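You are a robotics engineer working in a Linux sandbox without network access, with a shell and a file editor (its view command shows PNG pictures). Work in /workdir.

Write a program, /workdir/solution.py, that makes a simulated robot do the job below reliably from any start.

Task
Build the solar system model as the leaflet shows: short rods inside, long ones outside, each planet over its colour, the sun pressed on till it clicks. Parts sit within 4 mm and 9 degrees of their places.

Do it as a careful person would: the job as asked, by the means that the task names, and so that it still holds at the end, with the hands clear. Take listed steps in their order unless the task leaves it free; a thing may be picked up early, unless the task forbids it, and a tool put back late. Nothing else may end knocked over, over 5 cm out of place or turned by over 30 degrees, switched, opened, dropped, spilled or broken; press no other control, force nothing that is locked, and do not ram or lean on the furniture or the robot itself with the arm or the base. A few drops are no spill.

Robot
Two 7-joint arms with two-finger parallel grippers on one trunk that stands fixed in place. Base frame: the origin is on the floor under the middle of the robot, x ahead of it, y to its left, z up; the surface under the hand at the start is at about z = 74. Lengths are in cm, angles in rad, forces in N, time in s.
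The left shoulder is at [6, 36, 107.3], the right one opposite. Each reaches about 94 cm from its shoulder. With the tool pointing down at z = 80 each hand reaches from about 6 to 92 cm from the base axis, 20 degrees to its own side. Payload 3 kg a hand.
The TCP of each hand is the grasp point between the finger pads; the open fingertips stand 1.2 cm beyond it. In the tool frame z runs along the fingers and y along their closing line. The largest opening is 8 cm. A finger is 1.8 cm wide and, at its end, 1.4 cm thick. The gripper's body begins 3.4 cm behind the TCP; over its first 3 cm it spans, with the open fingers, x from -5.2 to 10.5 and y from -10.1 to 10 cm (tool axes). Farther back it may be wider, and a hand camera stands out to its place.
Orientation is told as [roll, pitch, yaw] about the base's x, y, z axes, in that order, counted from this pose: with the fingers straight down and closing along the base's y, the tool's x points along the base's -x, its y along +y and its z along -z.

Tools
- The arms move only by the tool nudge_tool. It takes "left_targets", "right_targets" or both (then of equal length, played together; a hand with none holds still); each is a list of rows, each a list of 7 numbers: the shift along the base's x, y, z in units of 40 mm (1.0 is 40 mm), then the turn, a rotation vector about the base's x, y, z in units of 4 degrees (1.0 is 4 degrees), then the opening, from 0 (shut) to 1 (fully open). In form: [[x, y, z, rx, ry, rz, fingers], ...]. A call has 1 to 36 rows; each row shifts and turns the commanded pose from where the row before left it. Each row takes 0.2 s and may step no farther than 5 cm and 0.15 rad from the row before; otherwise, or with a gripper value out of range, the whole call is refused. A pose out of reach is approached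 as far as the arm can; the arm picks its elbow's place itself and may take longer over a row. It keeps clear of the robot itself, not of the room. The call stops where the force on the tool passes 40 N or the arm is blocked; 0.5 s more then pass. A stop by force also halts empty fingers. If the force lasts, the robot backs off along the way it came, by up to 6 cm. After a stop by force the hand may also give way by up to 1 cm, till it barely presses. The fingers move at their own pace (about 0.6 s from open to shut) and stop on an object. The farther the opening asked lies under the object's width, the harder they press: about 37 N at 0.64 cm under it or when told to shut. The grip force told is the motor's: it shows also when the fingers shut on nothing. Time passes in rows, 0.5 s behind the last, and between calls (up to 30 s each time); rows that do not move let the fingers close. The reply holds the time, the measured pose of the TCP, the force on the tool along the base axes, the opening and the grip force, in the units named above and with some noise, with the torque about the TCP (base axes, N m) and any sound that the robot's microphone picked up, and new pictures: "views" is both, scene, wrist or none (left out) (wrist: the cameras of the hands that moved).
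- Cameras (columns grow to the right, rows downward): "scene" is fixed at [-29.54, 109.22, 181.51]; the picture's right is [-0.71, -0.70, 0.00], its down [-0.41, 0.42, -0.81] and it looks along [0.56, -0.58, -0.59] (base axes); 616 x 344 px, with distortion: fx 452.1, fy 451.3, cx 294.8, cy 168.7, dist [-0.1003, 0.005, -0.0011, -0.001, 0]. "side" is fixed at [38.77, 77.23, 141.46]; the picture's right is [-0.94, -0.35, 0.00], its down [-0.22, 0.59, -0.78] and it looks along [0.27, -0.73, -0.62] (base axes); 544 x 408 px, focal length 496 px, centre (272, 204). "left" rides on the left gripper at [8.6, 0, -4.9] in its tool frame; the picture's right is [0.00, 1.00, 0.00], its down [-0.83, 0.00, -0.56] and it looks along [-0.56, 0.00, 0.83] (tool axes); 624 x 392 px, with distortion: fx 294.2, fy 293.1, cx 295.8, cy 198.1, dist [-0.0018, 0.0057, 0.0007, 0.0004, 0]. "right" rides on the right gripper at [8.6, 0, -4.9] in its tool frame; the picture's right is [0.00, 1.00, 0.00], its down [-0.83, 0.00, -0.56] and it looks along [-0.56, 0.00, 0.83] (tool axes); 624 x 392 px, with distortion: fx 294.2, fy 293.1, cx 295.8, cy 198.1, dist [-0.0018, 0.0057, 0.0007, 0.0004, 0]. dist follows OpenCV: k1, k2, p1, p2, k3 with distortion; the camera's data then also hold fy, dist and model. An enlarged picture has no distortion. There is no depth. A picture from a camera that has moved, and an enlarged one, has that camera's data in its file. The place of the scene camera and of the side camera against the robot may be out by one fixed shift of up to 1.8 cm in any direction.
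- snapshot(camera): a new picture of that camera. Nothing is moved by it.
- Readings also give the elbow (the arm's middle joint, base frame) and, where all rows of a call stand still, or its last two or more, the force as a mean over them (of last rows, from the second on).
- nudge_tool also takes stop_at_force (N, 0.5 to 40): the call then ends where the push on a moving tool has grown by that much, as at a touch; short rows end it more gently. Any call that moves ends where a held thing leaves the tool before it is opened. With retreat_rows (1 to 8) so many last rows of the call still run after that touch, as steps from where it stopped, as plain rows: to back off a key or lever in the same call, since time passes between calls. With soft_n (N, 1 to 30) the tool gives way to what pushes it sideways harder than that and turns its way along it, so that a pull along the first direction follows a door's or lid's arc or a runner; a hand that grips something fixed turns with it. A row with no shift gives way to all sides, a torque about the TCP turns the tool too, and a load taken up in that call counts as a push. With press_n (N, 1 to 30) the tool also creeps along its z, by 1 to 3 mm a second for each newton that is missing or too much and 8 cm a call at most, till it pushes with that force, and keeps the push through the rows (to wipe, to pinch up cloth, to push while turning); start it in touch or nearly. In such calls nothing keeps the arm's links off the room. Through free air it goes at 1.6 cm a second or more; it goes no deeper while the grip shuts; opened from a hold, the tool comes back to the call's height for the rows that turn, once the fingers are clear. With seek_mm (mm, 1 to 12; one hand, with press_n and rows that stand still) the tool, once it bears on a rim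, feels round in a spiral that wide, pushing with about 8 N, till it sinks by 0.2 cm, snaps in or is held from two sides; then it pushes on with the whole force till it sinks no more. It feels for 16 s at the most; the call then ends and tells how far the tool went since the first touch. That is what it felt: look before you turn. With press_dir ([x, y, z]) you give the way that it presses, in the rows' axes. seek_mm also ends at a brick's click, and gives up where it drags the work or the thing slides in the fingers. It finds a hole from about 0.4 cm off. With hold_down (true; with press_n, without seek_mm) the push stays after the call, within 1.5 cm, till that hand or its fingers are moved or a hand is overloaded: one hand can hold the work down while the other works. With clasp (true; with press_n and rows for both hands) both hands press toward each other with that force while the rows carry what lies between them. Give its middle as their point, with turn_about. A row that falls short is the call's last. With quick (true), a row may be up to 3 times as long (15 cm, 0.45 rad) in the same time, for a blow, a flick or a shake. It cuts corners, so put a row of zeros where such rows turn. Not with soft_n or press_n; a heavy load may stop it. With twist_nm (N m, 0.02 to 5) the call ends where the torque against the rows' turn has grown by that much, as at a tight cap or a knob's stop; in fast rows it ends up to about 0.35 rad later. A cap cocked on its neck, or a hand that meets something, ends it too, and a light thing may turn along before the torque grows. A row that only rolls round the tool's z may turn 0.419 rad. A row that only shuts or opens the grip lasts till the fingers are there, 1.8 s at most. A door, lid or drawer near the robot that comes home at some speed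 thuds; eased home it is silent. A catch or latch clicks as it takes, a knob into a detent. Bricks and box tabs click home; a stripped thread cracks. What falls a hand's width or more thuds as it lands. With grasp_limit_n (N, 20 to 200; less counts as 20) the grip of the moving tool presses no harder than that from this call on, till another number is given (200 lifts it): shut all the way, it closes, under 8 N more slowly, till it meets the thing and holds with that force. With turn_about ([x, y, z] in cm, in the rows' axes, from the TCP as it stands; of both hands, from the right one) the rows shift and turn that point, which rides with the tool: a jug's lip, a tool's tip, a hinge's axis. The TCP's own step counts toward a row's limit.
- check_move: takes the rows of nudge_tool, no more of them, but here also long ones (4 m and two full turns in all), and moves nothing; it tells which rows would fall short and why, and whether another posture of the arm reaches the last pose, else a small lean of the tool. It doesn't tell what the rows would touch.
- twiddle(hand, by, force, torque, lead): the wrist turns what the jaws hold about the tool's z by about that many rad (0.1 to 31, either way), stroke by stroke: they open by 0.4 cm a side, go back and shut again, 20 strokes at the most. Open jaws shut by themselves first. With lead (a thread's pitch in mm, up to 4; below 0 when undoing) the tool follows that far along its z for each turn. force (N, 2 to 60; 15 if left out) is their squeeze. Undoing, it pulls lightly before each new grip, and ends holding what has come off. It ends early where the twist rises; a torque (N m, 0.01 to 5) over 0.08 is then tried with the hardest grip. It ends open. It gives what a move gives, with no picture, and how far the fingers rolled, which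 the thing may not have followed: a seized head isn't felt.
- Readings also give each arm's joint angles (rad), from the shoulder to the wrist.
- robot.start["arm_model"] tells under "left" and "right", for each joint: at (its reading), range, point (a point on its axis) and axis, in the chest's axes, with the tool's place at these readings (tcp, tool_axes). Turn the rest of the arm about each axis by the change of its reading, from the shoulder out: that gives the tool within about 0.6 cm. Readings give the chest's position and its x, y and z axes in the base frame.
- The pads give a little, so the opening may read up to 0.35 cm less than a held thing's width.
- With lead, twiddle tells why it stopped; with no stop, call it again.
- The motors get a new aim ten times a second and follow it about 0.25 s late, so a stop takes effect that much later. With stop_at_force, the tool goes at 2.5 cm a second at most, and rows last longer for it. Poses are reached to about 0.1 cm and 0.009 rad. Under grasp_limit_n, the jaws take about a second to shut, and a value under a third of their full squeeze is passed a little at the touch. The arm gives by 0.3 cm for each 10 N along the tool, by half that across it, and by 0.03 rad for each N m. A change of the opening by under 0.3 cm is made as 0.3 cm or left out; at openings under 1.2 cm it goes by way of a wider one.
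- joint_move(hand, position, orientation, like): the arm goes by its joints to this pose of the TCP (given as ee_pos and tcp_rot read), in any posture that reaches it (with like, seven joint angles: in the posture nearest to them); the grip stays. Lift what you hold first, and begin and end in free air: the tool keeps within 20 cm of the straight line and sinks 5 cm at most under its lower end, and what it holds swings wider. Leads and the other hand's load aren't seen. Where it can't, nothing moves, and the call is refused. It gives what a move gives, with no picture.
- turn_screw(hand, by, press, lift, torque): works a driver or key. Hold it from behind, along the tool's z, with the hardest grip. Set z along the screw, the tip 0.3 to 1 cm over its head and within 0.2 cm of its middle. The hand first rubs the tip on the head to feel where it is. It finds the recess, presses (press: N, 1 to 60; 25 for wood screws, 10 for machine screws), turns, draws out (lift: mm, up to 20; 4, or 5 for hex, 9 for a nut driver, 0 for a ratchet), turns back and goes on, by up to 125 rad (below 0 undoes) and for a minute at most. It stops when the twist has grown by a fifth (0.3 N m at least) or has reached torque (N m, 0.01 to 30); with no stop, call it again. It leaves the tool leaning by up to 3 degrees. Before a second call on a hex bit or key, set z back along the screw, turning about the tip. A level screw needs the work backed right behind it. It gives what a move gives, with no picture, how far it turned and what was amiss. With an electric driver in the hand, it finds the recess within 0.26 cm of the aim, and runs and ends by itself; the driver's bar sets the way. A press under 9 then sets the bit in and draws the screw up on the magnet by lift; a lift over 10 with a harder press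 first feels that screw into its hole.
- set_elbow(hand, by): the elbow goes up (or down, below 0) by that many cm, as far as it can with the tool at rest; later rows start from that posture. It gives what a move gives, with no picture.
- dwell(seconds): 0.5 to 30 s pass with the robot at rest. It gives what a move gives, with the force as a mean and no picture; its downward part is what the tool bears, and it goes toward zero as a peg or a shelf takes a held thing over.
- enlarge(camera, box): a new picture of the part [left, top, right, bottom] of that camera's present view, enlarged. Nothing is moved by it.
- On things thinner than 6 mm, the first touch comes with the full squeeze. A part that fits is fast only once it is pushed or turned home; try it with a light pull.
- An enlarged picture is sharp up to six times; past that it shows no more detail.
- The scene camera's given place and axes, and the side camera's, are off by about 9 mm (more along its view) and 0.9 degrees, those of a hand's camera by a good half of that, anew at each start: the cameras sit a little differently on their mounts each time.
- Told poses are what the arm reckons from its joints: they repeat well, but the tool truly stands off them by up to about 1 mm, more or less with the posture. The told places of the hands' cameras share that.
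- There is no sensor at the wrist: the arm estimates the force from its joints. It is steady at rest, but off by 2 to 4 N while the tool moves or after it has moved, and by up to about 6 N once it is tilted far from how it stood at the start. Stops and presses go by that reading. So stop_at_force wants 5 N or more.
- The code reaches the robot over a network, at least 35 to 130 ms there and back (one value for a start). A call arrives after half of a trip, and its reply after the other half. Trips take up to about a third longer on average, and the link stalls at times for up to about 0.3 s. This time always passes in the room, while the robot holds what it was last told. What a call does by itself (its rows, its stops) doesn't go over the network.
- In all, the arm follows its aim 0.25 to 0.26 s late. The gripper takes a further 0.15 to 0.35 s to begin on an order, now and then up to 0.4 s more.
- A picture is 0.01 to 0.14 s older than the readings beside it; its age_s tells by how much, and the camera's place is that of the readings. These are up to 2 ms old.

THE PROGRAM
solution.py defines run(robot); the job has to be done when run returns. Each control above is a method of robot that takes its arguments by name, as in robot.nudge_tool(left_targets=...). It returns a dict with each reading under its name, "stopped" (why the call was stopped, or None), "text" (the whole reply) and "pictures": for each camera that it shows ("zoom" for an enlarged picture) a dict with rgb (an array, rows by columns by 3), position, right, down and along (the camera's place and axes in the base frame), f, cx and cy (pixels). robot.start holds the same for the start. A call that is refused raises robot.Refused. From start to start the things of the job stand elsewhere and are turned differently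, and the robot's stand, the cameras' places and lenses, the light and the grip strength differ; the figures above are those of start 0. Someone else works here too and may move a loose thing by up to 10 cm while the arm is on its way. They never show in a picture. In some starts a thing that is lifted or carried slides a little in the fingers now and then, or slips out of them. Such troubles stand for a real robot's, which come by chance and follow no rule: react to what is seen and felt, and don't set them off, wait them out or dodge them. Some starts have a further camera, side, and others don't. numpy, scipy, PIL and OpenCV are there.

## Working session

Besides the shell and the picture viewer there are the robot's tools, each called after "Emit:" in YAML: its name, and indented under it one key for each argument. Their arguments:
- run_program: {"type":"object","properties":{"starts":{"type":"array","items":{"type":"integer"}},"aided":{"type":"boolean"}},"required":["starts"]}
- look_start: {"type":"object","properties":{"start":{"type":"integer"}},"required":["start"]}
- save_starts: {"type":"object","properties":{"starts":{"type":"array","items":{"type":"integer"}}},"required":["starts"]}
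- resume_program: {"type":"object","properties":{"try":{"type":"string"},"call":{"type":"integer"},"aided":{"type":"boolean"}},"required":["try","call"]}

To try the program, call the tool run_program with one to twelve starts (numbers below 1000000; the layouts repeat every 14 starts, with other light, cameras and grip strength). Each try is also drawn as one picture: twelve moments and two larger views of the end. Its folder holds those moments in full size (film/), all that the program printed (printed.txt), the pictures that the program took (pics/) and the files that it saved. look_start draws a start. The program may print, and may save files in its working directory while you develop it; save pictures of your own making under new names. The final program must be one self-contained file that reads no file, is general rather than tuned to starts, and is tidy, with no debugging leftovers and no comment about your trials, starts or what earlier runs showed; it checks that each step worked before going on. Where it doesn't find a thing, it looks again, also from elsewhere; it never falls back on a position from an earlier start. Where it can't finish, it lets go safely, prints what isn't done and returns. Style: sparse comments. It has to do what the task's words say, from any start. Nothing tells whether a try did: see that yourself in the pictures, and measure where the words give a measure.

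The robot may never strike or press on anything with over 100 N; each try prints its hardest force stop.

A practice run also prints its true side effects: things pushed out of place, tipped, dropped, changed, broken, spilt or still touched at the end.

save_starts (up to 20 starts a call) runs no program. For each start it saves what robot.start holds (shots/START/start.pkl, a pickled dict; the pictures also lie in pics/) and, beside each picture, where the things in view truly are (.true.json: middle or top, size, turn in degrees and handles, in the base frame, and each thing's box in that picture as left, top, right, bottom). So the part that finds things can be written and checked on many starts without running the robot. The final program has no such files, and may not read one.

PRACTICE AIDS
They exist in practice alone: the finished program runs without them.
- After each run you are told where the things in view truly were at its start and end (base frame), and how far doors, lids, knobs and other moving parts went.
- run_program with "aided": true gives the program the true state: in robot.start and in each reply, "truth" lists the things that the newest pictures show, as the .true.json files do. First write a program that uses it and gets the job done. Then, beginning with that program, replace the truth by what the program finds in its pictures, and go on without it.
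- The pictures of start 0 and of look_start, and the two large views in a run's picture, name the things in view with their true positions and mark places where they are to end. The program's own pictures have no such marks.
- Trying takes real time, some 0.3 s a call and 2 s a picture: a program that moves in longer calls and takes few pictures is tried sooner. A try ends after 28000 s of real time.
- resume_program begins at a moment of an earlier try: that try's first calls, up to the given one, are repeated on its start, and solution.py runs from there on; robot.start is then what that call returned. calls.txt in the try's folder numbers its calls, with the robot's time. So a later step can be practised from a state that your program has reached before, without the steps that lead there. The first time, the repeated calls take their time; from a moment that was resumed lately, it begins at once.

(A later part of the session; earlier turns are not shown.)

```bash
cd /workdir && wc -l src/*.py && cat mk.py t_log.py && cat src/a_head.py src/b_arm.py
```

```text
  110 src/a_head.py
  196 src/b_arm.py
   74 src/c_shot.py
  167 src/d_fit.py
   68 src/e_base.py
  153 src/f_parts.py
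   80 src/g_find.py
   78 src/h_close.py
  140 src/i_plan.py
  389 src/j_build.py
 1455 total
import sys,glob
s=''.join(open(f).read() for f in sorted(glob.glob('/workdir/src/*.py')))
open('/workdir/core.py','w').write(s)
for t in sys.argv[1:]: s+='\n\n'+open(t).read()
open('/workdir/solution.py','w').write(s)
import pickle as _pk, time as _tm
_LOG=[]; _SH=[]
def _f(v): return str(np.round(np.asarray(v,float),2).tolist())
def _log(*a): _LOG.append(f'[{_S["t"]:.0f}s #{_S["n"]}] '+' '.join(map(str,a)))
_S={'t':0,'n':0,'truth':None}
_print=print
def print(*a,**k):
    _log('PRINT',*a)
def _wrap(cls,name,after):
    f=getattr(cls,name)
    def g(self,*a,**k):
        r=f(self,*a,**k); after(self,r,*a,**k); return r
    setattr(cls,name,g)
def _hl(R):
    y=R[:,1]; h=np.degrees(np.arctan2(y[0],-y[1])); return f'{h:.0f}/{np.degrees(np.arctan2(R[2,0],-R[2,2])):.0f}'
def _pack(s):
    d=dict(s.__dict__); d['soft']=d['slopes']=None; d['rgb']=cv2.imencode('.jpg',np.clip(s.rgb+.5,0,255).astype('u1'),[1,97,cv2.IMWRITE_JPEG_SAMPLING_FACTOR,0x111111])[1]; d['n']=_S['n']; return d
_wrap(Arm,'look',lambda s,r,*a,**k:_SH.append((s.side,_pack(r))))
_wrap(Builder,'choose',lambda s,p,*a:_log('PLAN',p.part.name,_f(p.part.pos),f'tilt {p.part.tilt:.0f}',p.arm.side,p.spot.kind,p.spot.index,_f(p.spot.top),_hl(p.take),_hl(p.leave),f'early {p.early:.2f} cost {p.cost:.1f}'))
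_wrap(Builder,'take',lambda s,r,p:_log('  took',p.arm.width,_f(p.arm.hold[0]),_f(p.arm.hold[1])))
_wrap(Builder,'measure_held',lambda s,r,a:_log('  held',_f(a.hold[0]),_f(a.hold[1])))
_wrap(Builder,'sight',lambda s,r,a,sp:_log('  sight',_f(r.top-sp.top-a.offset)))
_wrap(Builder,'survey',lambda s,r:_log('SURVEY',_f(s.table.base),[_f(a.offset) for a in s.arms],len(s.table.pegs),[p.name for p in s.table.parts if p.pos is None]))
def _logfn(name,fmt):
    f=globals()[name]
    def g(*a,**k):
        r=f(*a,**k); _log('   ',name,fmt(r,*a)); return r
    globals()[name]=g
_logfn('measure_ball',lambda r,s,p,g,*a:f'{p.name} {_f(r[0]-g)} {r[1]:.2f}')
_logfn('measure_rod',lambda r,s,p,t,ax,*a:f'{_f(r[0]+p.drop*r[1]-t)} tilt {angle(r[1],ax):.1f} {r[2]:.2f}')
_logfn('fit_base',lambda r,*a:f'{_f(r[0])} {r[1]:.2f}')
_logfn('axis_of',lambda r,s,p,c,b:None if r is None else f'{angle(r,UP):.1f} vs {angle(r,b):.1f}')
class _R:
    def __init__(s,r): s._r=r; s.start=r.start; s.Refused=r.Refused
    def __getattr__(s,n):
        f=getattr(s._r,n)
        def g(**k):
            r=f(**k); _S['n']+=1; _S['t']=r.get('time_s',_S['t'])
            if n=='nudge_tool':
                h='left' if 'left_targets' in k else 'right'
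                extra=[l for l in r['text'].split('\n') if l and not l.startswith(('left_','right_','time_s','chest'))]
                if r['stopped'] or 'sound' in r['text'].lower() or k.get('stop_at_force',15)!=15 and _B[0].arms[h=='right'].held: _log('    call',h,r[h+'_ee_pos'],r[h+'_wrist_force'],r[h+'_gripper_width'],' | '.join(extra)[:260])
            if n=='check_move' and 'every row is in reach' not in r['text']: _log('    check',r['text'][:300].replace('\n',' '))
            return r
        return g
_B=[None]
_init=Builder.__init__
def _i(self,robot): _B[0]=self; _init(self,robot)
Builder.__init__=_i
_run=run
def run(robot):
    t=_tm.process_time()
    try: _run(_R(robot))
    except Exception:
        import traceback; _log('CRASH',traceback.format_exc()); _print(traceback.format_exc()[-600:])
    open('log.txt','w').write('\n'.join(_LOG)+'\n'); _pk.dump(_SH,open('shots.pkl','wb'))
    _print(f'cpu {_tm.process_time()-t:.0f}',*[l[:110] for l in _LOG if 'PRINT' in l and 'seated' not in l][-6:],sep='\n')
"""Builds the solar system model in the leaflet's order: sun, short rods, inner planets, long rods, outer planets."""
from dataclasses import dataclass, replace

import cv2
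import numpy as np
from scipy.optimize import least_squares
from scipy.spatial.transform import Rotation

UP = np.array([0.0, 0.0, 1.0])

# The kit, in cm. Heights on the base count from its printed plate.
BASE_R, BASE_H, MAT_H = 15.0, 1.8, 0.6
ORBITS = np.array([5.2, 6.4, 7.6, 8.8, 10.1, 11.3, 12.5, 13.7])
SOCKET_TURNS = np.radians(180 + 137.5 * np.arange(8))
SOCKET_H, SOCKET_R, SPOT_R = 1.5, 0.78, 1.27
POST_H, POST_R, PIN_H = 5.5, 0.9, 2.0
ROD_R, SHORT, LONG = 0.4, 5.5, 9.0
HOLDER_H, HOLDER_R, RIM_R, PEG_H = 2.0, 1.1, 0.55, 0.6
RING_R, RING_DROP = 2.9, 0.55

# The middle of the grooves in the finger pads, in the tool frame.
POCKET = np.array([0.0, 0.0, 0.33])


class Trouble(Exception):
    """A step did not work."""


def unit(v):
    v = np.asarray(v, float)
    return v / np.maximum(np.linalg.norm(v, axis=-1, keepdims=True), 1e-9)


def dist(a, b=0.0):
    return np.linalg.norm(np.asarray(a, float) - b, axis=-1)


def angle(a, b):
    return np.degrees(np.arccos(np.clip((unit(a) * unit(b)).sum(-1), -1, 1)))


def turn(vec):
    return Rotation.from_rotvec(vec).as_matrix()


def turn_of(matrix):
    return Rotation.from_matrix(matrix).as_rotvec()


def about(axis, a):
    """Rotation matrices about the x, y or z axis (0, 1, 2) for an array of angles."""
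    a = np.asarray(a, float)
    i, j = (axis + 1) % 3, (axis + 2) % 3
    m = np.zeros(a.shape + (3, 3))
    m[..., axis, axis] = 1
    m[..., i, i] = m[..., j, j] = np.cos(a)
    m[..., j, i] = np.sin(a)
    m[..., i, j] = -np.sin(a)
    return m


def swing(a, b):
    """The shortest turn from direction a to direction b, as a rotation vector."""
    axis = np.cross(a, b)
    if dist(axis) < 1e-6:
        axis = across(a)[0]
    return unit(axis) * np.radians(angle(a, b))


def across(v):
    """Two unit vectors square to v and to each other."""
    v = unit(v)
    a = unit(np.cross(v, np.where(np.abs(v[..., 2:]) < 0.9, UP, [1.0, 0, 0])))
    return a, np.cross(v, a)


def attitude(heading, lean):
    """Tool axes with the camera on the side of heading and the fingers leaning that way (degrees)."""
    return about(2, np.radians(heading)) @ about(1, -np.radians(lean)) @ np.diag([1.0, -1, -1])


def ring(n):
    a = np.arange(n) * 2 * np.pi / n
    return np.stack([np.cos(a), np.sin(a), 0 * a], -1)


def globe(n):
    """Evenly spread directions."""
    z, a = np.linspace(1, -1, n), np.arange(n) * np.pi * (3 - np.sqrt(5))
    return np.c_[np.sqrt(1 - z * z) * np.cos(a), np.sqrt(1 - z * z) * np.sin(a), z]


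def around(axes, n):
    """For each axis, n directions square to it."""
    a, b = (v[..., None, :] for v in across(axes))
    return ring(n)[:, :1] * a + ring(n)[:, 1:2] * b


def span_of(half, step):
    return np.arange(-int(half / step + 1e-6), int(half / step + 1e-6) + 1) * step


def grid(*axes):
    return np.stack(np.meshgrid(*axes, indexing="ij"), -1).reshape(-1, len(axes))


def chain(a, b, radius):
    """Balls (x, y, z, r) that fill a bar from a to b."""
    points = np.linspace(a, b, int(dist(a, b) / (1.2 * radius)) + 2)
    return np.c_[points, np.full(len(points), radius)]


# ---------------------------------------------------------------- the gripper's shape

def gripper_boxes(width):
    """Middles, half sizes and axes of boxes that hold the gripper, in the tool frame."""
    w = width / 2
    boxes = [((0, 0, -4.7), (2.2, 10.3, 1.4), 0), ((0, 0, -8.5), (3.1, 10.3, 2.5), 0),
             ((-4.05, 0, -6.1), (1.15, 1.6, 1.8), 0), ((8.75, 0, -6.5), (1.3, 1.4, 1.3), -34),
             ((5.2, 0, -8.45), (2.7, 0.6, 0.6), -22), ((0, 0, -17), (4.5, 4.5, 6), 0)]
    for s in (1, -1):
        boxes += [((0, s * (w + 0.7), 0.1), (0.9, 0.7, 1.1), 0), ((0, s * (w + 1.4), -1.6), (1.0, 0.7, 0.6), 0),
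                  ((0, s * (w + 1.5), -2.8), (1.05, 1.2, 0.6), 0)]
    middles, halves, tilts = (np.array(column, float) for column in zip(*boxes))
    return middles, halves, about(1, np.radians(tilts))


def gripper_points(width, per_edge=2):
    middles, halves, axes = gripper_boxes(width)
    lattice = grid(*[np.linspace(-1, 1, per_edge)] * 3)
    return (middles[:, None] + np.einsum("bij,bkj->bki", axes, halves[:, None] * lattice)).reshape(-1, 3)


def gripper_gap(points, width):
    """Distance of points (tool frame) from the gripper."""
    gap = np.full(points.shape[:-1], np.inf)
    for middle, half, axes in zip(*gripper_boxes(width)):
        gap = np.minimum(gap, dist(np.maximum(np.abs((points - middle) @ axes) - half, 0)))
    return gap


# ---------------------------------------------------------------- one arm

class Arm:
    UPPER, FORE, ELBOW, WRIST, TOOL = 31.6, 38.4, 8.25, 8.8, 20.7

    def __init__(self, robot, side):
        self.robot, self.side = robot, side
        self.sign = -1 if side == "left" else 1
        start = robot.start
        model = start["arm_model"][side]
        self.shoulder = np.array(start["chest position"]) + np.array(model["point"][0]) @ np.array(start["chest axes"])
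        self.low, self.high = np.array(model["range"]).T
        self.held = self.hold = None
        self.read(start)
        self.aim = (self.pos, self.rot)
        self.opening = 8.0
        self.home = (np.array([68.0, -50.0 * self.sign, 96.0]), attitude(-12 * self.sign, 25))
        self.lens = start["pictures"][side]
        pos, rot = told_pose(self.lens)
        self.mount = (self.rot.T @ (pos - self.pos), self.rot.T @ rot)
        self.fix, self.mat, self.offset = np.zeros(6), None, np.zeros(3)

    def read(self, reply):
        side = self.side
        self.pos = np.array(reply[side + "_ee_pos"], float)
        self.rot = Rotation.from_euler("xyz", reply[side + "_tcp_rot"]).as_matrix() @ np.diag([-1.0, 1, -1])
        self.joints = np.array(reply[side + "_joint angles"], float)
        self.force = np.array(reply[side + "_wrist_force"], float)
        self.width = reply[side + "_gripper_width"]
        if self.held:
            self.held.pos, self.held.axis = self.pos + self.rot @ self.hold[0], self.rot @ self.hold[1]

    def bear(self, part):
        self.held, self.hold = part, ((part.pos - self.pos) @ self.rot, part.axis @ self.rot)

    def posture(self, pos, rot):
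        """For each pose: the strain of the easiest posture (inf if there is none), its joint angles and its wrist."""
        pos, rot = np.reshape(pos, (-1, 3)), np.reshape(rot, (-1, 3, 3))
        q7 = np.linspace(self.low[6] + 0.08, self.high[6] - 0.08, 80)
        frame = rot[:, None] @ about(2, -self.sign * q7)
        span = pos[:, None] - frame @ np.array([-self.WRIST, 0, self.TOOL]) - self.shoulder
        a, b, length = np.hypot(self.ELBOW, self.UPPER), np.hypot(self.ELBOW, self.FORE), dist(span)
        straight = np.arctan2(self.ELBOW, self.UPPER) + np.arctan2(self.ELBOW, self.FORE)
        q4 = straight + np.arccos(np.clip((length ** 2 - a * a - b * b) / (2 * a * b), -1, 1))
        vx = self.ELBOW * (np.cos(q4) - 1) - self.UPPER * np.sin(q4)
        vz = self.ELBOW * np.sin(q4) + self.UPPER * np.cos(q4) + self.FORE
        local = np.einsum("nmij,nmi->nmj", frame, span)
        sine = -local[..., 1] / vx
        q5 = np.arcsin(np.clip(sine, -1, 1))
        q5 = np.stack([q5, np.copysign(np.pi, q5) - q5])
        q6 = (np.arctan2(vx * np.cos(q5), vz) - np.arctan2(local[..., 0], local[..., 2]) + 2) % (2 * np.pi) - 2
        upper = frame @ about(1, -q6) @ about(2, -q5) @ about(1, -q4)
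        line = unit(span)
        swivel = angle(np.cross(upper[..., 2], line), np.cross(UP, line))
        slack = a + b - length
        margin = np.minimum(np.minimum(q6 - self.low[5], self.high[5] - q6), self.high[3] - q4)
        strain = ((swivel / 40) ** 2 + (q5 / 1.8) ** 2 + 0.5 / np.maximum(slack, 0.01) + 0.06 / np.maximum(margin, 0.01)
                  + 0.06 / np.minimum(q7 - self.low[6], self.high[6] - q7))
        # An upright upper arm lets the shoulder wind up.
        strain = strain + (np.maximum(0.25 - (upper[..., 2] * unit(span * [1, 1, 0])).sum(-1), 0) / 0.15) ** 2
        strain = np.where((np.abs(sine) < 1) & (slack > 0.35) & (margin > 0.08) & (swivel < 60) & (np.abs(q5) < 2.6),
                          strain, np.inf)
        n = np.arange(len(pos))
        branch, k = np.divmod(strain.transpose(1, 0, 2).reshape(len(pos), -1).argmin(1), len(q7))
        top = upper[branch, n, k]
        joints = np.c_[np.arctan2(top[:, 1, 2], top[:, 0, 2]), np.arccos(top[:, 2, 2]), np.arctan2(top[:, 2, 1], -top[:, 2, 0]),
                       q4[n, k], q5[branch, n, k], q6[branch, n, k], q7[k]]
        return strain[branch, n, k], joints * [self.sign, 1, self.sign, 1, self.sign, 1, 1], self.shoulder + span[n, k]

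    def strain(self, pos, rot):
        return self.posture(pos, rot)[0]

    def path(self, poses, step=2.6, begin=None):
        """Eased straight legs through the poses; each winds the wrist the way that its last joint allows."""
        (p0, r0), q0 = (self.aim, self.joints[6]) if begin is None else (begin, self.posture(*begin)[1][0, 6])
        legs = []
        for p1, r1 in poses:
            tip = swing(r0[:, 2], r1[:, 2])
            twist = turn_of((turn(tip) @ r0).T @ r1)[2]
            if dist(tip) + abs(twist) > 0.05:
                strain, joints, _ = self.posture(p1, r1)
                if np.isfinite(strain[0]):
                    q1 = joints[0, 6]
                    twist += 2 * np.pi * np.round((self.sign * (q1 - q0) - twist) / (2 * np.pi))
                    q0 = q1
            least = max(dist(p1, p0) / step, np.hypot(dist(tip), twist) / 0.125, 1)
            n = int(np.ceil(least)) + (2 if least > 1.5 else 0)
            pace = np.minimum(np.minimum(np.arange(n) + 1, n - np.arange(n)) / 2.0, 1)
            s = np.cumsum(pace)[:, None] / pace.sum()
            legs.append((p0 + s * (p1 - p0), turn(s * tip) @ r0 @ about(2, s[:, 0] * twist)))
            p0, r0 = np.asarray(p1, float), r1
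        return legs

    def rows(self, positions, rotations):
        shifts = np.diff(np.r_[[self.aim[0]], positions], axis=0) / 4
        before = np.r_[[self.aim[1]], rotations[:-1]]
        turns = np.degrees(turn_of(rotations @ before.transpose(0, 2, 1))) / 4
        return np.c_[shifts, turns, np.full(len(shifts), self.opening / 8)].tolist()

    def can_follow(self, legs):
        positions, rotations = (np.concatenate(part) for part in zip(*legs))
        ends = np.cumsum([len(leg[0]) for leg in legs]) - 1
        keep = np.union1d(ends, np.linspace(0, ends[-1], 36 - len(ends)).astype(int))
        try:
            reply = self.robot.check_move(**{self.side + "_targets": self.rows(positions[keep], rotations[keep])})
        except self.robot.Refused:
            return False
        return "every row is in reach" in reply["text"]

    def call(self, rows, **options):
        reply = self.robot.nudge_tool(**{self.side + "_targets": rows}, **options)
        self.read(reply)
        return reply

    def follow(self, legs, free=True, **options):
        """Runs the legs and comes to rest. Gives the last reply."""
        positions, rotations = (np.concatenate(part) for part in zip(*legs))
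        positions, rotations = np.r_[positions, [positions[-1]] * 2], np.r_[rotations, [rotations[-1]] * 2]
        ends = list(np.cumsum([len(leg[0]) for leg in legs])[:-1]) + [len(positions)]
        done = 0
        while done < len(positions):
            end = max([e for e in ends if done < e <= done + 36], default=done + min(36, (len(positions) - done) // 2))
            reply = self.call(self.rows(positions[done:end], rotations[done:end]), **options)
            self.aim, done = (positions[end - 1], rotations[end - 1]), end
            if reply["stopped"]:
                self.aim = (self.pos, self.rot)
                return reply
        if free:
            # The arm stops a little off its aim, at random; a lasting offset means that the aim is elsewhere.
            shift, tip = self.pos - self.aim[0], turn_of(self.rot @ self.aim[1].T)
            self.aim = (self.aim[0] + shift * (1 if dist(shift) > 0.25 else 0.3),
                        turn(tip * (1 if dist(tip) > 0.025 else 0.3)) @ self.aim[1])
        return reply

    def move(self, pos, rot=None, step=2.6, **options):
        return self.follow(self.path([(np.asarray(pos, float), self.aim[1] if rot is None else rot)], step), **options)

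    def shift(self, by, **options):
        return self.move(self.aim[0] + by, **options)

    def unwind(self):
        """Goes home by its joints, into the easiest posture there."""
        pos, rot = self.home
        turned = Rotation.from_matrix(rot @ np.diag([-1.0, 1, -1])).as_euler("xyz")
        self.read(self.robot.joint_move(hand=self.side, position=pos.tolist(), orientation=turned.tolist(),
                                        like=self.posture(pos, rot)[1][0].tolist()))
        self.aim = self.home

    def fingers(self, opening):
        self.opening = float(np.clip(opening, 0, 8))
        return self.call([[0] * 6 + [self.opening / 8]] * 2)

    def look(self, at=None, radius=None):
        """A picture of the hand's camera; with a place given, enlarged to a ball of that radius around it."""
        box = None
        if at is not None:
            wide = Shot(self, self.lens, (self.pos, self.rot))
            rows, cols = self.lens["rgb"].shape[:2]
            half = np.clip(1.1 * wide.fx * radius / max(wide.local(at)[2], 1), rows / 10, rows / 2)
            half = np.array([half * cols / rows, half])
            middle = np.clip(wide.project(at), half, np.array([cols, rows]) - half)
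            box = np.r_[np.ceil(middle - half), np.floor(middle + half)].astype(int).tolist()
        if box is None:
            return Shot(self, self.robot.snapshot(camera=self.side)["pictures"][self.side])
        return Shot(self, self.robot.enlarge(camera=self.side, box=box)["pictures"]["zoom"])
```

```bash
cd /workdir && cat src/j_build.py
```

```text
# ---------------------------------------------------------------- the job

class Builder:
    def __init__(self, robot):
        self.robot = robot
        self.arms = [Arm(robot, "left"), Arm(robot, "right")]
        self.table, self.shunned, self.clicked = None, [], False

    # ---- moving about

    def free_way(self, arm, poses):
        positions, rotations = (np.concatenate(part) for part in zip(*arm.path(poses[1:], 0.8, poses[0])))
        balls = self.table.balls(arm.held)
        if clearance(self.table, positions, rotations, max(arm.width, arm.opening), balls).min() < 1.0:
            return False
        if arm.held:
            own = arm.held.balls(*arm.hold)
            points = positions[:, None] + own[:, :3] @ rotations.transpose(0, 2, 1)
            gap = (dist(points[:, :, None], balls[:, :3]) - balls[:, 3]).min(-1)
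            return (np.minimum(gap, points[..., 2] - self.table.ground(points)) - own[:, 3]).min() > 1.0
        return True

    def travel(self, arm, pos, rot):
        """Up as far as needed, across and down, with the other hand out of the way."""
        for other in self.arms:
            if other is not arm and dist(other.pos, other.home[0]) > 1 and pos is not arm.home[0]:
                self.travel(other, *other.home)
        (p0, r0), lowest = arm.aim, max(arm.aim[0][2], pos[2])
        inward = unit(((p0 + pos) / 2 - arm.shoulder) * [1, 1, 0])
        detour = (arm.shoulder + 62 * inward, attitude(np.degrees(np.arctan2(inward[1], inward[0])), 15))
        for between in ([], [detour], [(detour[0], r0), (detour[0], rot)]):
            for height in np.arange(lowest, max(lowest, 104) + 0.1, 1.0):
                level = [(np.r_[p[:2], height], r) for p, r in [arm.aim] + between + [(pos, rot)]]
                if self.free_way(arm, level):
                    poses = level[int(height < p0[2] + 0.05):] + [(pos, rot)] * int(height > pos[2] + 0.05)
                    legs = arm.path(poses, 2.6 if arm.held else 4.0)
                    if arm.can_follow(legs):
                        return self.check(arm, arm.follow(legs), pos)
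                    break
        raise Trouble(f"the {arm.side} hand has no way to {np.round(pos)}")

    def check(self, arm, reply, pos=None):
        if arm.held and (arm.width < arm.held.width - 0.8 or arm.width < 0.3):
            part, arm.held = arm.held, None
            self.lose(part)
            raise Trouble(f"{part.name} slipped from the fingers")
        if reply["stopped"] or pos is not None and dist(arm.pos, pos) > 0.6:
            raise Trouble(f"the {arm.side} hand fell short: {reply['stopped']}")

    def settle(self, arm, pos, rot):
        """Goes to the pose and takes up what is left of the way."""
        self.check(arm, arm.move(pos, rot, 1.2, stop_at_force=15), pos)
        for _ in range(2):
            if dist(arm.pos[:2], pos[:2]) > 0.05:
                self.check(arm, arm.shift((pos - arm.pos) * 0.8, free=False))

    def rise(self, arm, by):
        self.check(arm, arm.move(np.r_[arm.pos[:2], arm.pos[2] + by], arm.rot, 1.2))

    # ---- looking

    def overview(self, arm, x, y, heading=0.0, height=97.0):
        pose = np.array([x, y, height]), attitude(heading, 34)
        if self.table:
            self.travel(arm, *pose)
        else:
            self.check(arm, arm.move(*pose, 4.0), pose[0])
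        return arm.look()

    def sweep(self, arm, further=0.0):
        arm.opening = 8.0
        side = -arm.sign
        return [self.overview(arm, x + further, side * y, side * heading)
                for x, y, heading in ((57, 46, 0), (71, 36, 0), (57, 22, 0), (70, 10, -12), (62, 0, -20))]

    def survey(self):
        """Finds the base, sets the cameras right and maps the table."""
        for arm in self.arms:
            arm.follow(arm.path([(np.r_[arm.pos[:2], max(arm.pos[2], 100)], arm.rot), arm.home], 4.0))
        shots, bases = [], []
        for arm in self.arms:
            own, found = [], []
            for further in (0.0, 5.0, -5.0):
                own += self.sweep(arm, further)
                arm.fix = np.median([mount_from_pads(shot) for shot in own[-3:]], 0)
                found = [(shot, *find_base(shot.correct(arm.fix), 74 + MAT_H + BASE_H)) for shot in own]
                found = sorted((f for f in found if f[2] > 0.4), key=lambda f: dist(f[0].pos[:2], f[1][:2]))[:3]
                if found:
                    break
            arm.move(*arm.home, 4.0)
            if not found:
                raise Trouble("the base is not in sight")
            arm.fix, seen = calibrate([f[0] for f in found], [f[1] for f in found])
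            arm.mat = mat_tint(found[0][0], seen[0])
            for shot in own:
                shot.correct(arm.fix).mat = arm.mat
            shots.append(own)
            bases.append(seen.mean(0))
        base = np.mean(bases, 0)
        for arm, own, seen in zip(self.arms, shots, bases):
            arm.offset = (seen - base)[:3]
            for shot in own:
                shot.pos = shot.pos - arm.offset
        shots = shots[0] + shots[1]
        self.table = table = Table(base, shots)
        table.parts = kit()
        self.find_balls(shots, table.parts)
        self.find_rods(shots)
        pegs = peaks(table, shots, 0, peg_score, self.unclaimed(0.3) & (table.mat.ravel() > 0), 16)
        table.pegs = np.reshape([np.r_[foot + 0.25 * UP, 0.45] for score, foot in pegs if score > 0.26], (-1, 4))

    def unclaimed(self, margin, without=None):
        """The table's cells that are clear of what is known to stand there, and of the coloured spots."""
        table = self.table
        balls = np.r_[table.balls(without), np.c_[sockets(table.base), np.full(8, SOCKET_R)]]
        balls = balls[(balls[:, 2] - balls[:, 3] < table.base[2] + 0.5)]
        free = np.ones(table.shape, np.uint8)
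        for ball in balls:
            middle = np.round((ball[:2] - table.corner) / table.STEP).astype(int)
            cv2.circle(free, middle[::-1].tolist(), int((ball[3] + margin) / table.STEP), 0, -1)
        return free.ravel() > 0

    def find_balls(self, shots, parts, allowed=True):
        found = [(score, pos, part) for part in parts for score, pos in
                 peaks(self.table, shots, part.drop + 0.05, lambda s, c: ball_score(s, part, c),
                       allowed & self.unclaimed(0.6 * part.radius), 3, part.radius + 1)]
        for score, pos, part in sorted(found, key=lambda f: -f[0]):
            taken = any(dist(pos, p.pos) < 0.8 * (p.radius + part.radius) for p in parts if p.pos is not None)
            if score > 0.33 and part.pos is None and not taken:
                part.pos, part.axis, part.inspected = pos, UP, False

    def find_rods(self, shots):
        table = self.table
        rods = []
        for score, foot in peaks(table, shots, 0, holder_score, self.unclaimed(0.7) & (table.ground(table.cells) < table.base[2]), 12):
            length, shown = standing_rod(shots, foot, True)
            if score > 0.25 and length or score > 0.4:
                rods.append((score + shown, length, Spot("holder", foot + HOLDER_H * UP)))
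        rods = sorted(rods, key=lambda r: -r[0])[:8]
        table.holders = [holder for _, _, holder in rods]
        for length, name in ((SHORT, "a short rod"), (LONG, "a long rod")):
            for holder in ([holder for _, own, holder in rods if own == length] + [None] * 4)[:4]:
                rod = Part(name, ROD_R, length / 2, axis=UP, spot=holder, inspected=True)
                rod.pos = holder and holder.seat(rod)
                table.parts.append(rod)

    def lose(self, part):
        self.last_seen, part.pos, part.spot = part.pos, None, None

    def nearest_arm(self, point):
        return min(self.arms, key=lambda arm: dist(arm.shoulder, point))

    def search(self, part):
        raise Trouble(f"{part.name} is not in sight")

    def measure(self, arm, part):
        """Measures a resting part from near by; gives its middle as this arm reckons it."""
        guess = part.pos + arm.offset
        shot = arm.look(guess, max(part.drop, part.width / 2) + 1.2)
        if part.is_rod:
            moves = np.pad(grid(span_of(0.7, 0.04), span_of(0.7, 0.04)), ((0, 0), (0, 4)))
            begin = part.spot.depth(part) + 0.6 if part.spot else 0
            pos, _, score = measure_rod(shot, part, guess + part.drop * UP, UP, begin, moves, np.diag([0.2, 0.2, 0.05, 0, 0, 0])[:3])
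        else:
            pos, score = measure_ball(shot, part, guess, UP, 1.1, 0.15)
        if score < (0.42 if part.is_rod else 0.5):
            self.lose(part)
            raise Trouble(f"{part.name} is not where it was")
        part.pos = pos - arm.offset
        if not part.is_rod:
            self.judge_axis(shot, part, pos)
        return part.pos + arm.offset

    def judge_axis(self, shot, part, pos):
        axis = axis_of(shot, part, pos, part.axis)
        nested = part.spot is not None and part.spot.nests(part)
        if axis is None:
            hole_due = part.axis @ unit(pos - shot.pos) > 0.7
            axis = UP if not nested and (hole_due or not part.inspected) else part.axis
        part.true_axis = angle(axis, UP) < 5 and not nested
        part.axis = UP if part.true_axis else axis
        if part.spot is None or part.spot.kind == "flat":
            height = self.table.ground(part.pos) + (part.drop if part.true_axis else part.radius)
            way = unit(pos - shot.pos)
            if way[2] < -0.7 and abs(height - part.pos[2]) < 0.35:
                part.pos = part.pos + way * (height - part.pos[2]) / way[2]

    def inspect(self, part):
        """Looks straight down on a ball, to see which way its hole lies."""
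        arm = self.nearest_arm(part.pos)
        arm.opening = 8.0
        self.travel(arm, np.r_[part.pos[0] - 5, part.pos[1], self.table.level + 19], attitude(0, 34))
        self.measure(arm, part)
        part.inspected = True

    def measure_held(self, arm):
        """Measures where the part sits in the fingers."""
        part = arm.held
        shot = arm.look(part.pos, max(part.drop, part.width / 2) + 0.9)
        middle, axis = shot.from_tool(arm.hold[0]), shot.tool[1] @ arm.hold[1]
        side = shot.tool[1][:, 1]
        if part.is_rod:
            front = np.cross(side, axis)
            steps = grid(span_of(1.5, 0.1), span_of(0.2, 0.1), span_of(0.5, 0.015))
            moves = np.c_[steps[:, :1] * axis + steps[:, 1:2] * front, steps[:, 2:] * front]
            zero = np.zeros(3)
            spread = np.array([np.r_[0.1 * axis, zero], np.r_[0.04 * front, zero], np.r_[0.03 * side, zero],
                               np.r_[zero, 0.03 * front], np.r_[zero, 0.02 * side]])
            pos, axis, score = measure_rod(shot, part, middle + part.drop * axis, axis, 0, moves, spread)
        else:
            pos, score = measure_ball(shot, part, middle, unit(middle - shot.pos), 0.9, 0.3)
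            seen = axis_of(shot, part, pos, axis)
            if seen is not None and angle(seen, axis) > 1.5:
                axis = seen
        if score < 0.35:
            raise Trouble(f"{part.name} does not show in the fingers")
        arm.hold = (shot.to_tool(pos), axis @ shot.tool[1])
        part.pos, part.axis = arm.pos + arm.rot @ arm.hold[0], arm.rot @ arm.hold[1]

    def sight(self, arm, spot):
        """The spot as this arm reckons it from where it stands."""
        table, guess = self.table, spot.top + arm.offset
        if spot.kind == "flat":
            return replace(spot, top=guess)
        shot = arm.look()
        if spot.kind == "holder":
            foot = guess - HOLDER_H * UP
            x, share = fit_edges([shot], lambda x, s: holder_outline(x, 40), foot, [0.15, 0.15, 0.03], (4, 2, 1.5), arm.held.balls())
            return replace(spot, top=x + HOLDER_H * UP if share > 0.3 else guess)
        balls = table.balls()[len(base_balls(table.base)):] + np.r_[arm.offset, 0.1]
        base, share = fit_base(shot, table.base + np.r_[arm.offset, 0], balls, (7, 3.5, 2, 1.5))
        if share < 0.35:
            raise Trouble("the base is not where it was")
        return replace(spot, top=with_base(spot.top, table.base, base))

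    # ---- handling

    def take_pose(self, plan, pos):
        part, rot = plan.part, plan.take
        hold = pos + part.grip * part.axis - rot @ POCKET
        lift = tips_lift(self.table, hold - plan.arm.offset, rot, part.width + 1.3, nest_floor(part, pos - plan.arm.offset))
        if lift < 0.1 and not part.is_rod and not part.true_axis:
            # A ball that is to be turned is held near the fingertips, which would else meet the ground first.
            seat = plan.spot.seat(part)
            later = tips_lift(self.table, seat - plan.leave @ POCKET, plan.leave, part.width, nest_floor(part, seat))
            hold = hold + min(later, 0.4) * rot @ plan.leave[2]
        return hold + lift * UP, rot

    def take(self, plan):
        arm, part = plan.arm, plan.part
        before = part.pos, part.axis
        pos, rot = self.take_pose(plan, part.pos + arm.offset)
        arm.opening = part.width + 1.3
        self.travel(arm, pos + LOOK_HEIGHT * UP, rot)
        pos, rot = self.take_pose(plan, self.measure(arm, part))
        if dist(part.pos, before[0]) > 0.7 or angle(part.axis, before[1]) > 12:
            raise Trouble(f"{part.name} lies otherwise than it did")
        try:
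            self.check(arm, arm.follow(arm.path([(pos + (LOOK_HEIGHT - 0.5) * UP, rot), (pos + UP, rot)], 1.0), stop_at_force=12))
            self.settle(arm, pos, rot)
            arm.fingers(0)
            if not -0.55 < arm.width - part.width < 0.15:
                raise Trouble(f"the fingers shut to {arm.width} cm on {part.name}")
        except Trouble:
            self.shunned.append((arm.side, part.pos, rot))
            arm.fingers(part.width + 1.3)
            self.rise(arm, LOOK_HEIGHT)
            raise
        part.pos = part.pos + arm.offset
        depth, part.spot = part.spot.depth(part) if part.spot else 0.0, None
        arm.bear(part)
        arm.hold[0][1] -= (arm.hold[0] + part.grip * arm.hold[1])[1]
        self.rise(arm, depth + 1.8)

    def leave_pose(self, plan, spot, over):
        arm, part, rot = plan.arm, plan.part, plan.leave
        if not spot.nests(part):
            tip = swing(rot @ arm.hold[1], UP)
            rot = turn(tip * (min(1, 0.04 / max(dist(tip), 1e-6)) if spot.kind == "flat" else 1)) @ rot
        return spot.seat(part) + over * UP - rot @ arm.hold[0], rot

    def leave(self, plan):
        arm, part = plan.arm, plan.part
        spot, depth = replace(plan.spot, top=plan.spot.top + arm.offset), plan.spot.depth(part)
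        self.travel(arm, *self.leave_pose(plan, spot, depth + 1.8))
        for _ in range(3):
            self.measure_held(arm)
            if angle(plan.leave @ arm.hold[1], UP) > (16 if spot.kind == "flat" else 10) and not spot.nests(part):
                raise Trouble(f"{part.name} has turned in the fingers")
            spot = self.sight(arm, plan.spot)
            pos, rot = self.leave_pose(plan, spot, depth + 1.8)
            if dist(pos, arm.pos) < 0.35 and dist(turn_of(rot @ arm.rot.T)) < 0.05:
                break
            self.check(arm, arm.move(pos, rot, 1.2), pos)
        pos, rot = self.leave_pose(plan, spot, plan.early)
        pos = pos + UP * tips_lift(self.table, pos - arm.offset, rot, part.width + 0.6, nest_floor(part, plan.spot.seat(part)))
        self.settle(arm, np.r_[pos[:2], self.leave_pose(plan, spot, depth + 0.6)[0][2]], rot)
        reply = arm.shift((pos[2] - arm.pos[2]) * UP, step=0.25, stop_at_force=12, free=False)
        self.check(arm, {**reply, "stopped": None})
        if part.pos[2] - spot.seat(part)[2] > max(depth - 0.45, pos[2] - self.leave_pose(plan, spot, -0.3)[0][2] if not depth else 0):
            self.rise(arm, 1.5)
            part.true_axis = part.is_rod or plan.spot not in self.shunned
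            self.shunned_spots.append(plan.spot)
            raise Trouble(f"{part.name} does not go in")
        if spot.kind == "pin":
            self.press(arm)
        arm.held = None
        arm.fingers(part.width + 0.6)
        part.pos, part.spot = spot.seat(part) - arm.offset, plan.spot
        if not spot.nests(part):
            part.axis = UP
        part.inspected = part.is_rod or spot.nests(part)
        part.true_axis = not spot.nests(part)
        self.rise(arm, LOOK_HEIGHT)
        self.confirm(arm, part)

    def press(self, arm):
        reply = arm.shift(-1.0 * UP, step=0.12, stop_at_force=30, free=False)
        print(reply["text"])
        self.clicked = "click" in reply["text"].lower()
        arm.move(arm.pos + 0.1 * UP, arm.rot)

    def confirm(self, arm, part):
        seat = part.pos
        self.measure(arm, part)
        print("   seated", part.name, np.round(part.pos - seat, 2), round(float(part.tilt), 1))

    # ---- the steps

    def choose(self, parts, goal):
        for plan in Planner(self.table, self.arms, self.shunned).next_moves(parts, goal)[:10]:
            arm, part = plan.arm, plan.part
            seat = plan.spot.seat(part) + (part.grip + plan.early) * UP - plan.leave @ POCKET
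            poses = [] if arm.held else [self.take_pose(plan, part.pos)]
            poses = [(np.r_[p[:2], z], r) for p, r in poses + [(seat, plan.leave)] for z in (p[2] + 7, p[2], p[2] + 7)]
            if arm.can_follow(arm.path(poses[:-1], 4.0)):
                return plan
        raise Trouble(f"no hand can bring {parts[0].name} to its place")

    def fill(self, goal, candidates):
        """Brings one of the candidates to the goal."""
        failures = 0
        for _ in range(16):
            if self.table.part_at(goal) in candidates:
                return True
            try:
                parts = [p for p in candidates if p.spot not in self.done]
                held = [arm.held for arm in self.arms if arm.held]
                parts = held or [p for p in parts if p.pos is not None]
                if not parts:
                    self.search(next(p for p in candidates if p.pos is None))
                    continue
                if not parts[0].inspected:
                    self.inspect(parts[0])
                plan = self.choose(parts, goal)
                if not held:
                    self.take(plan)
                self.leave(plan)
            except Trouble as trouble:
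                print(f"{trouble}; trying again")
                failures += 1
                if failures > 3:
                    break
        return False

    def build(self):
        self.survey()
        table = self.table
        self.done, self.shunned_spots = [], []
        sun, planets = table.parts[0], table.parts[1:9]
        steps = [(table.pin, [sun])]
        for group, rods in ((range(4), table.parts[9:13]), (range(4, 8), table.parts[13:17])):
            store = np.mean([rod.pos for rod in rods if rod.pos is not None] or [table.base[:3]], 0)
            far = self.nearest_arm(store).shoulder
            steps += [(table.sockets[k], rods) for k in sorted(group, key=lambda k: -dist(table.sockets[k].top, far))]
            steps += [(table.rods[k], [planets[k]]) for k in group]
        for goal, candidates in steps:
            if self.fill(goal, candidates):
                self.done.append(goal)
            else:
                break
        for arm in self.arms:
            self.travel(arm, *arm.home)


def run(robot):
    Builder(robot).build()
```

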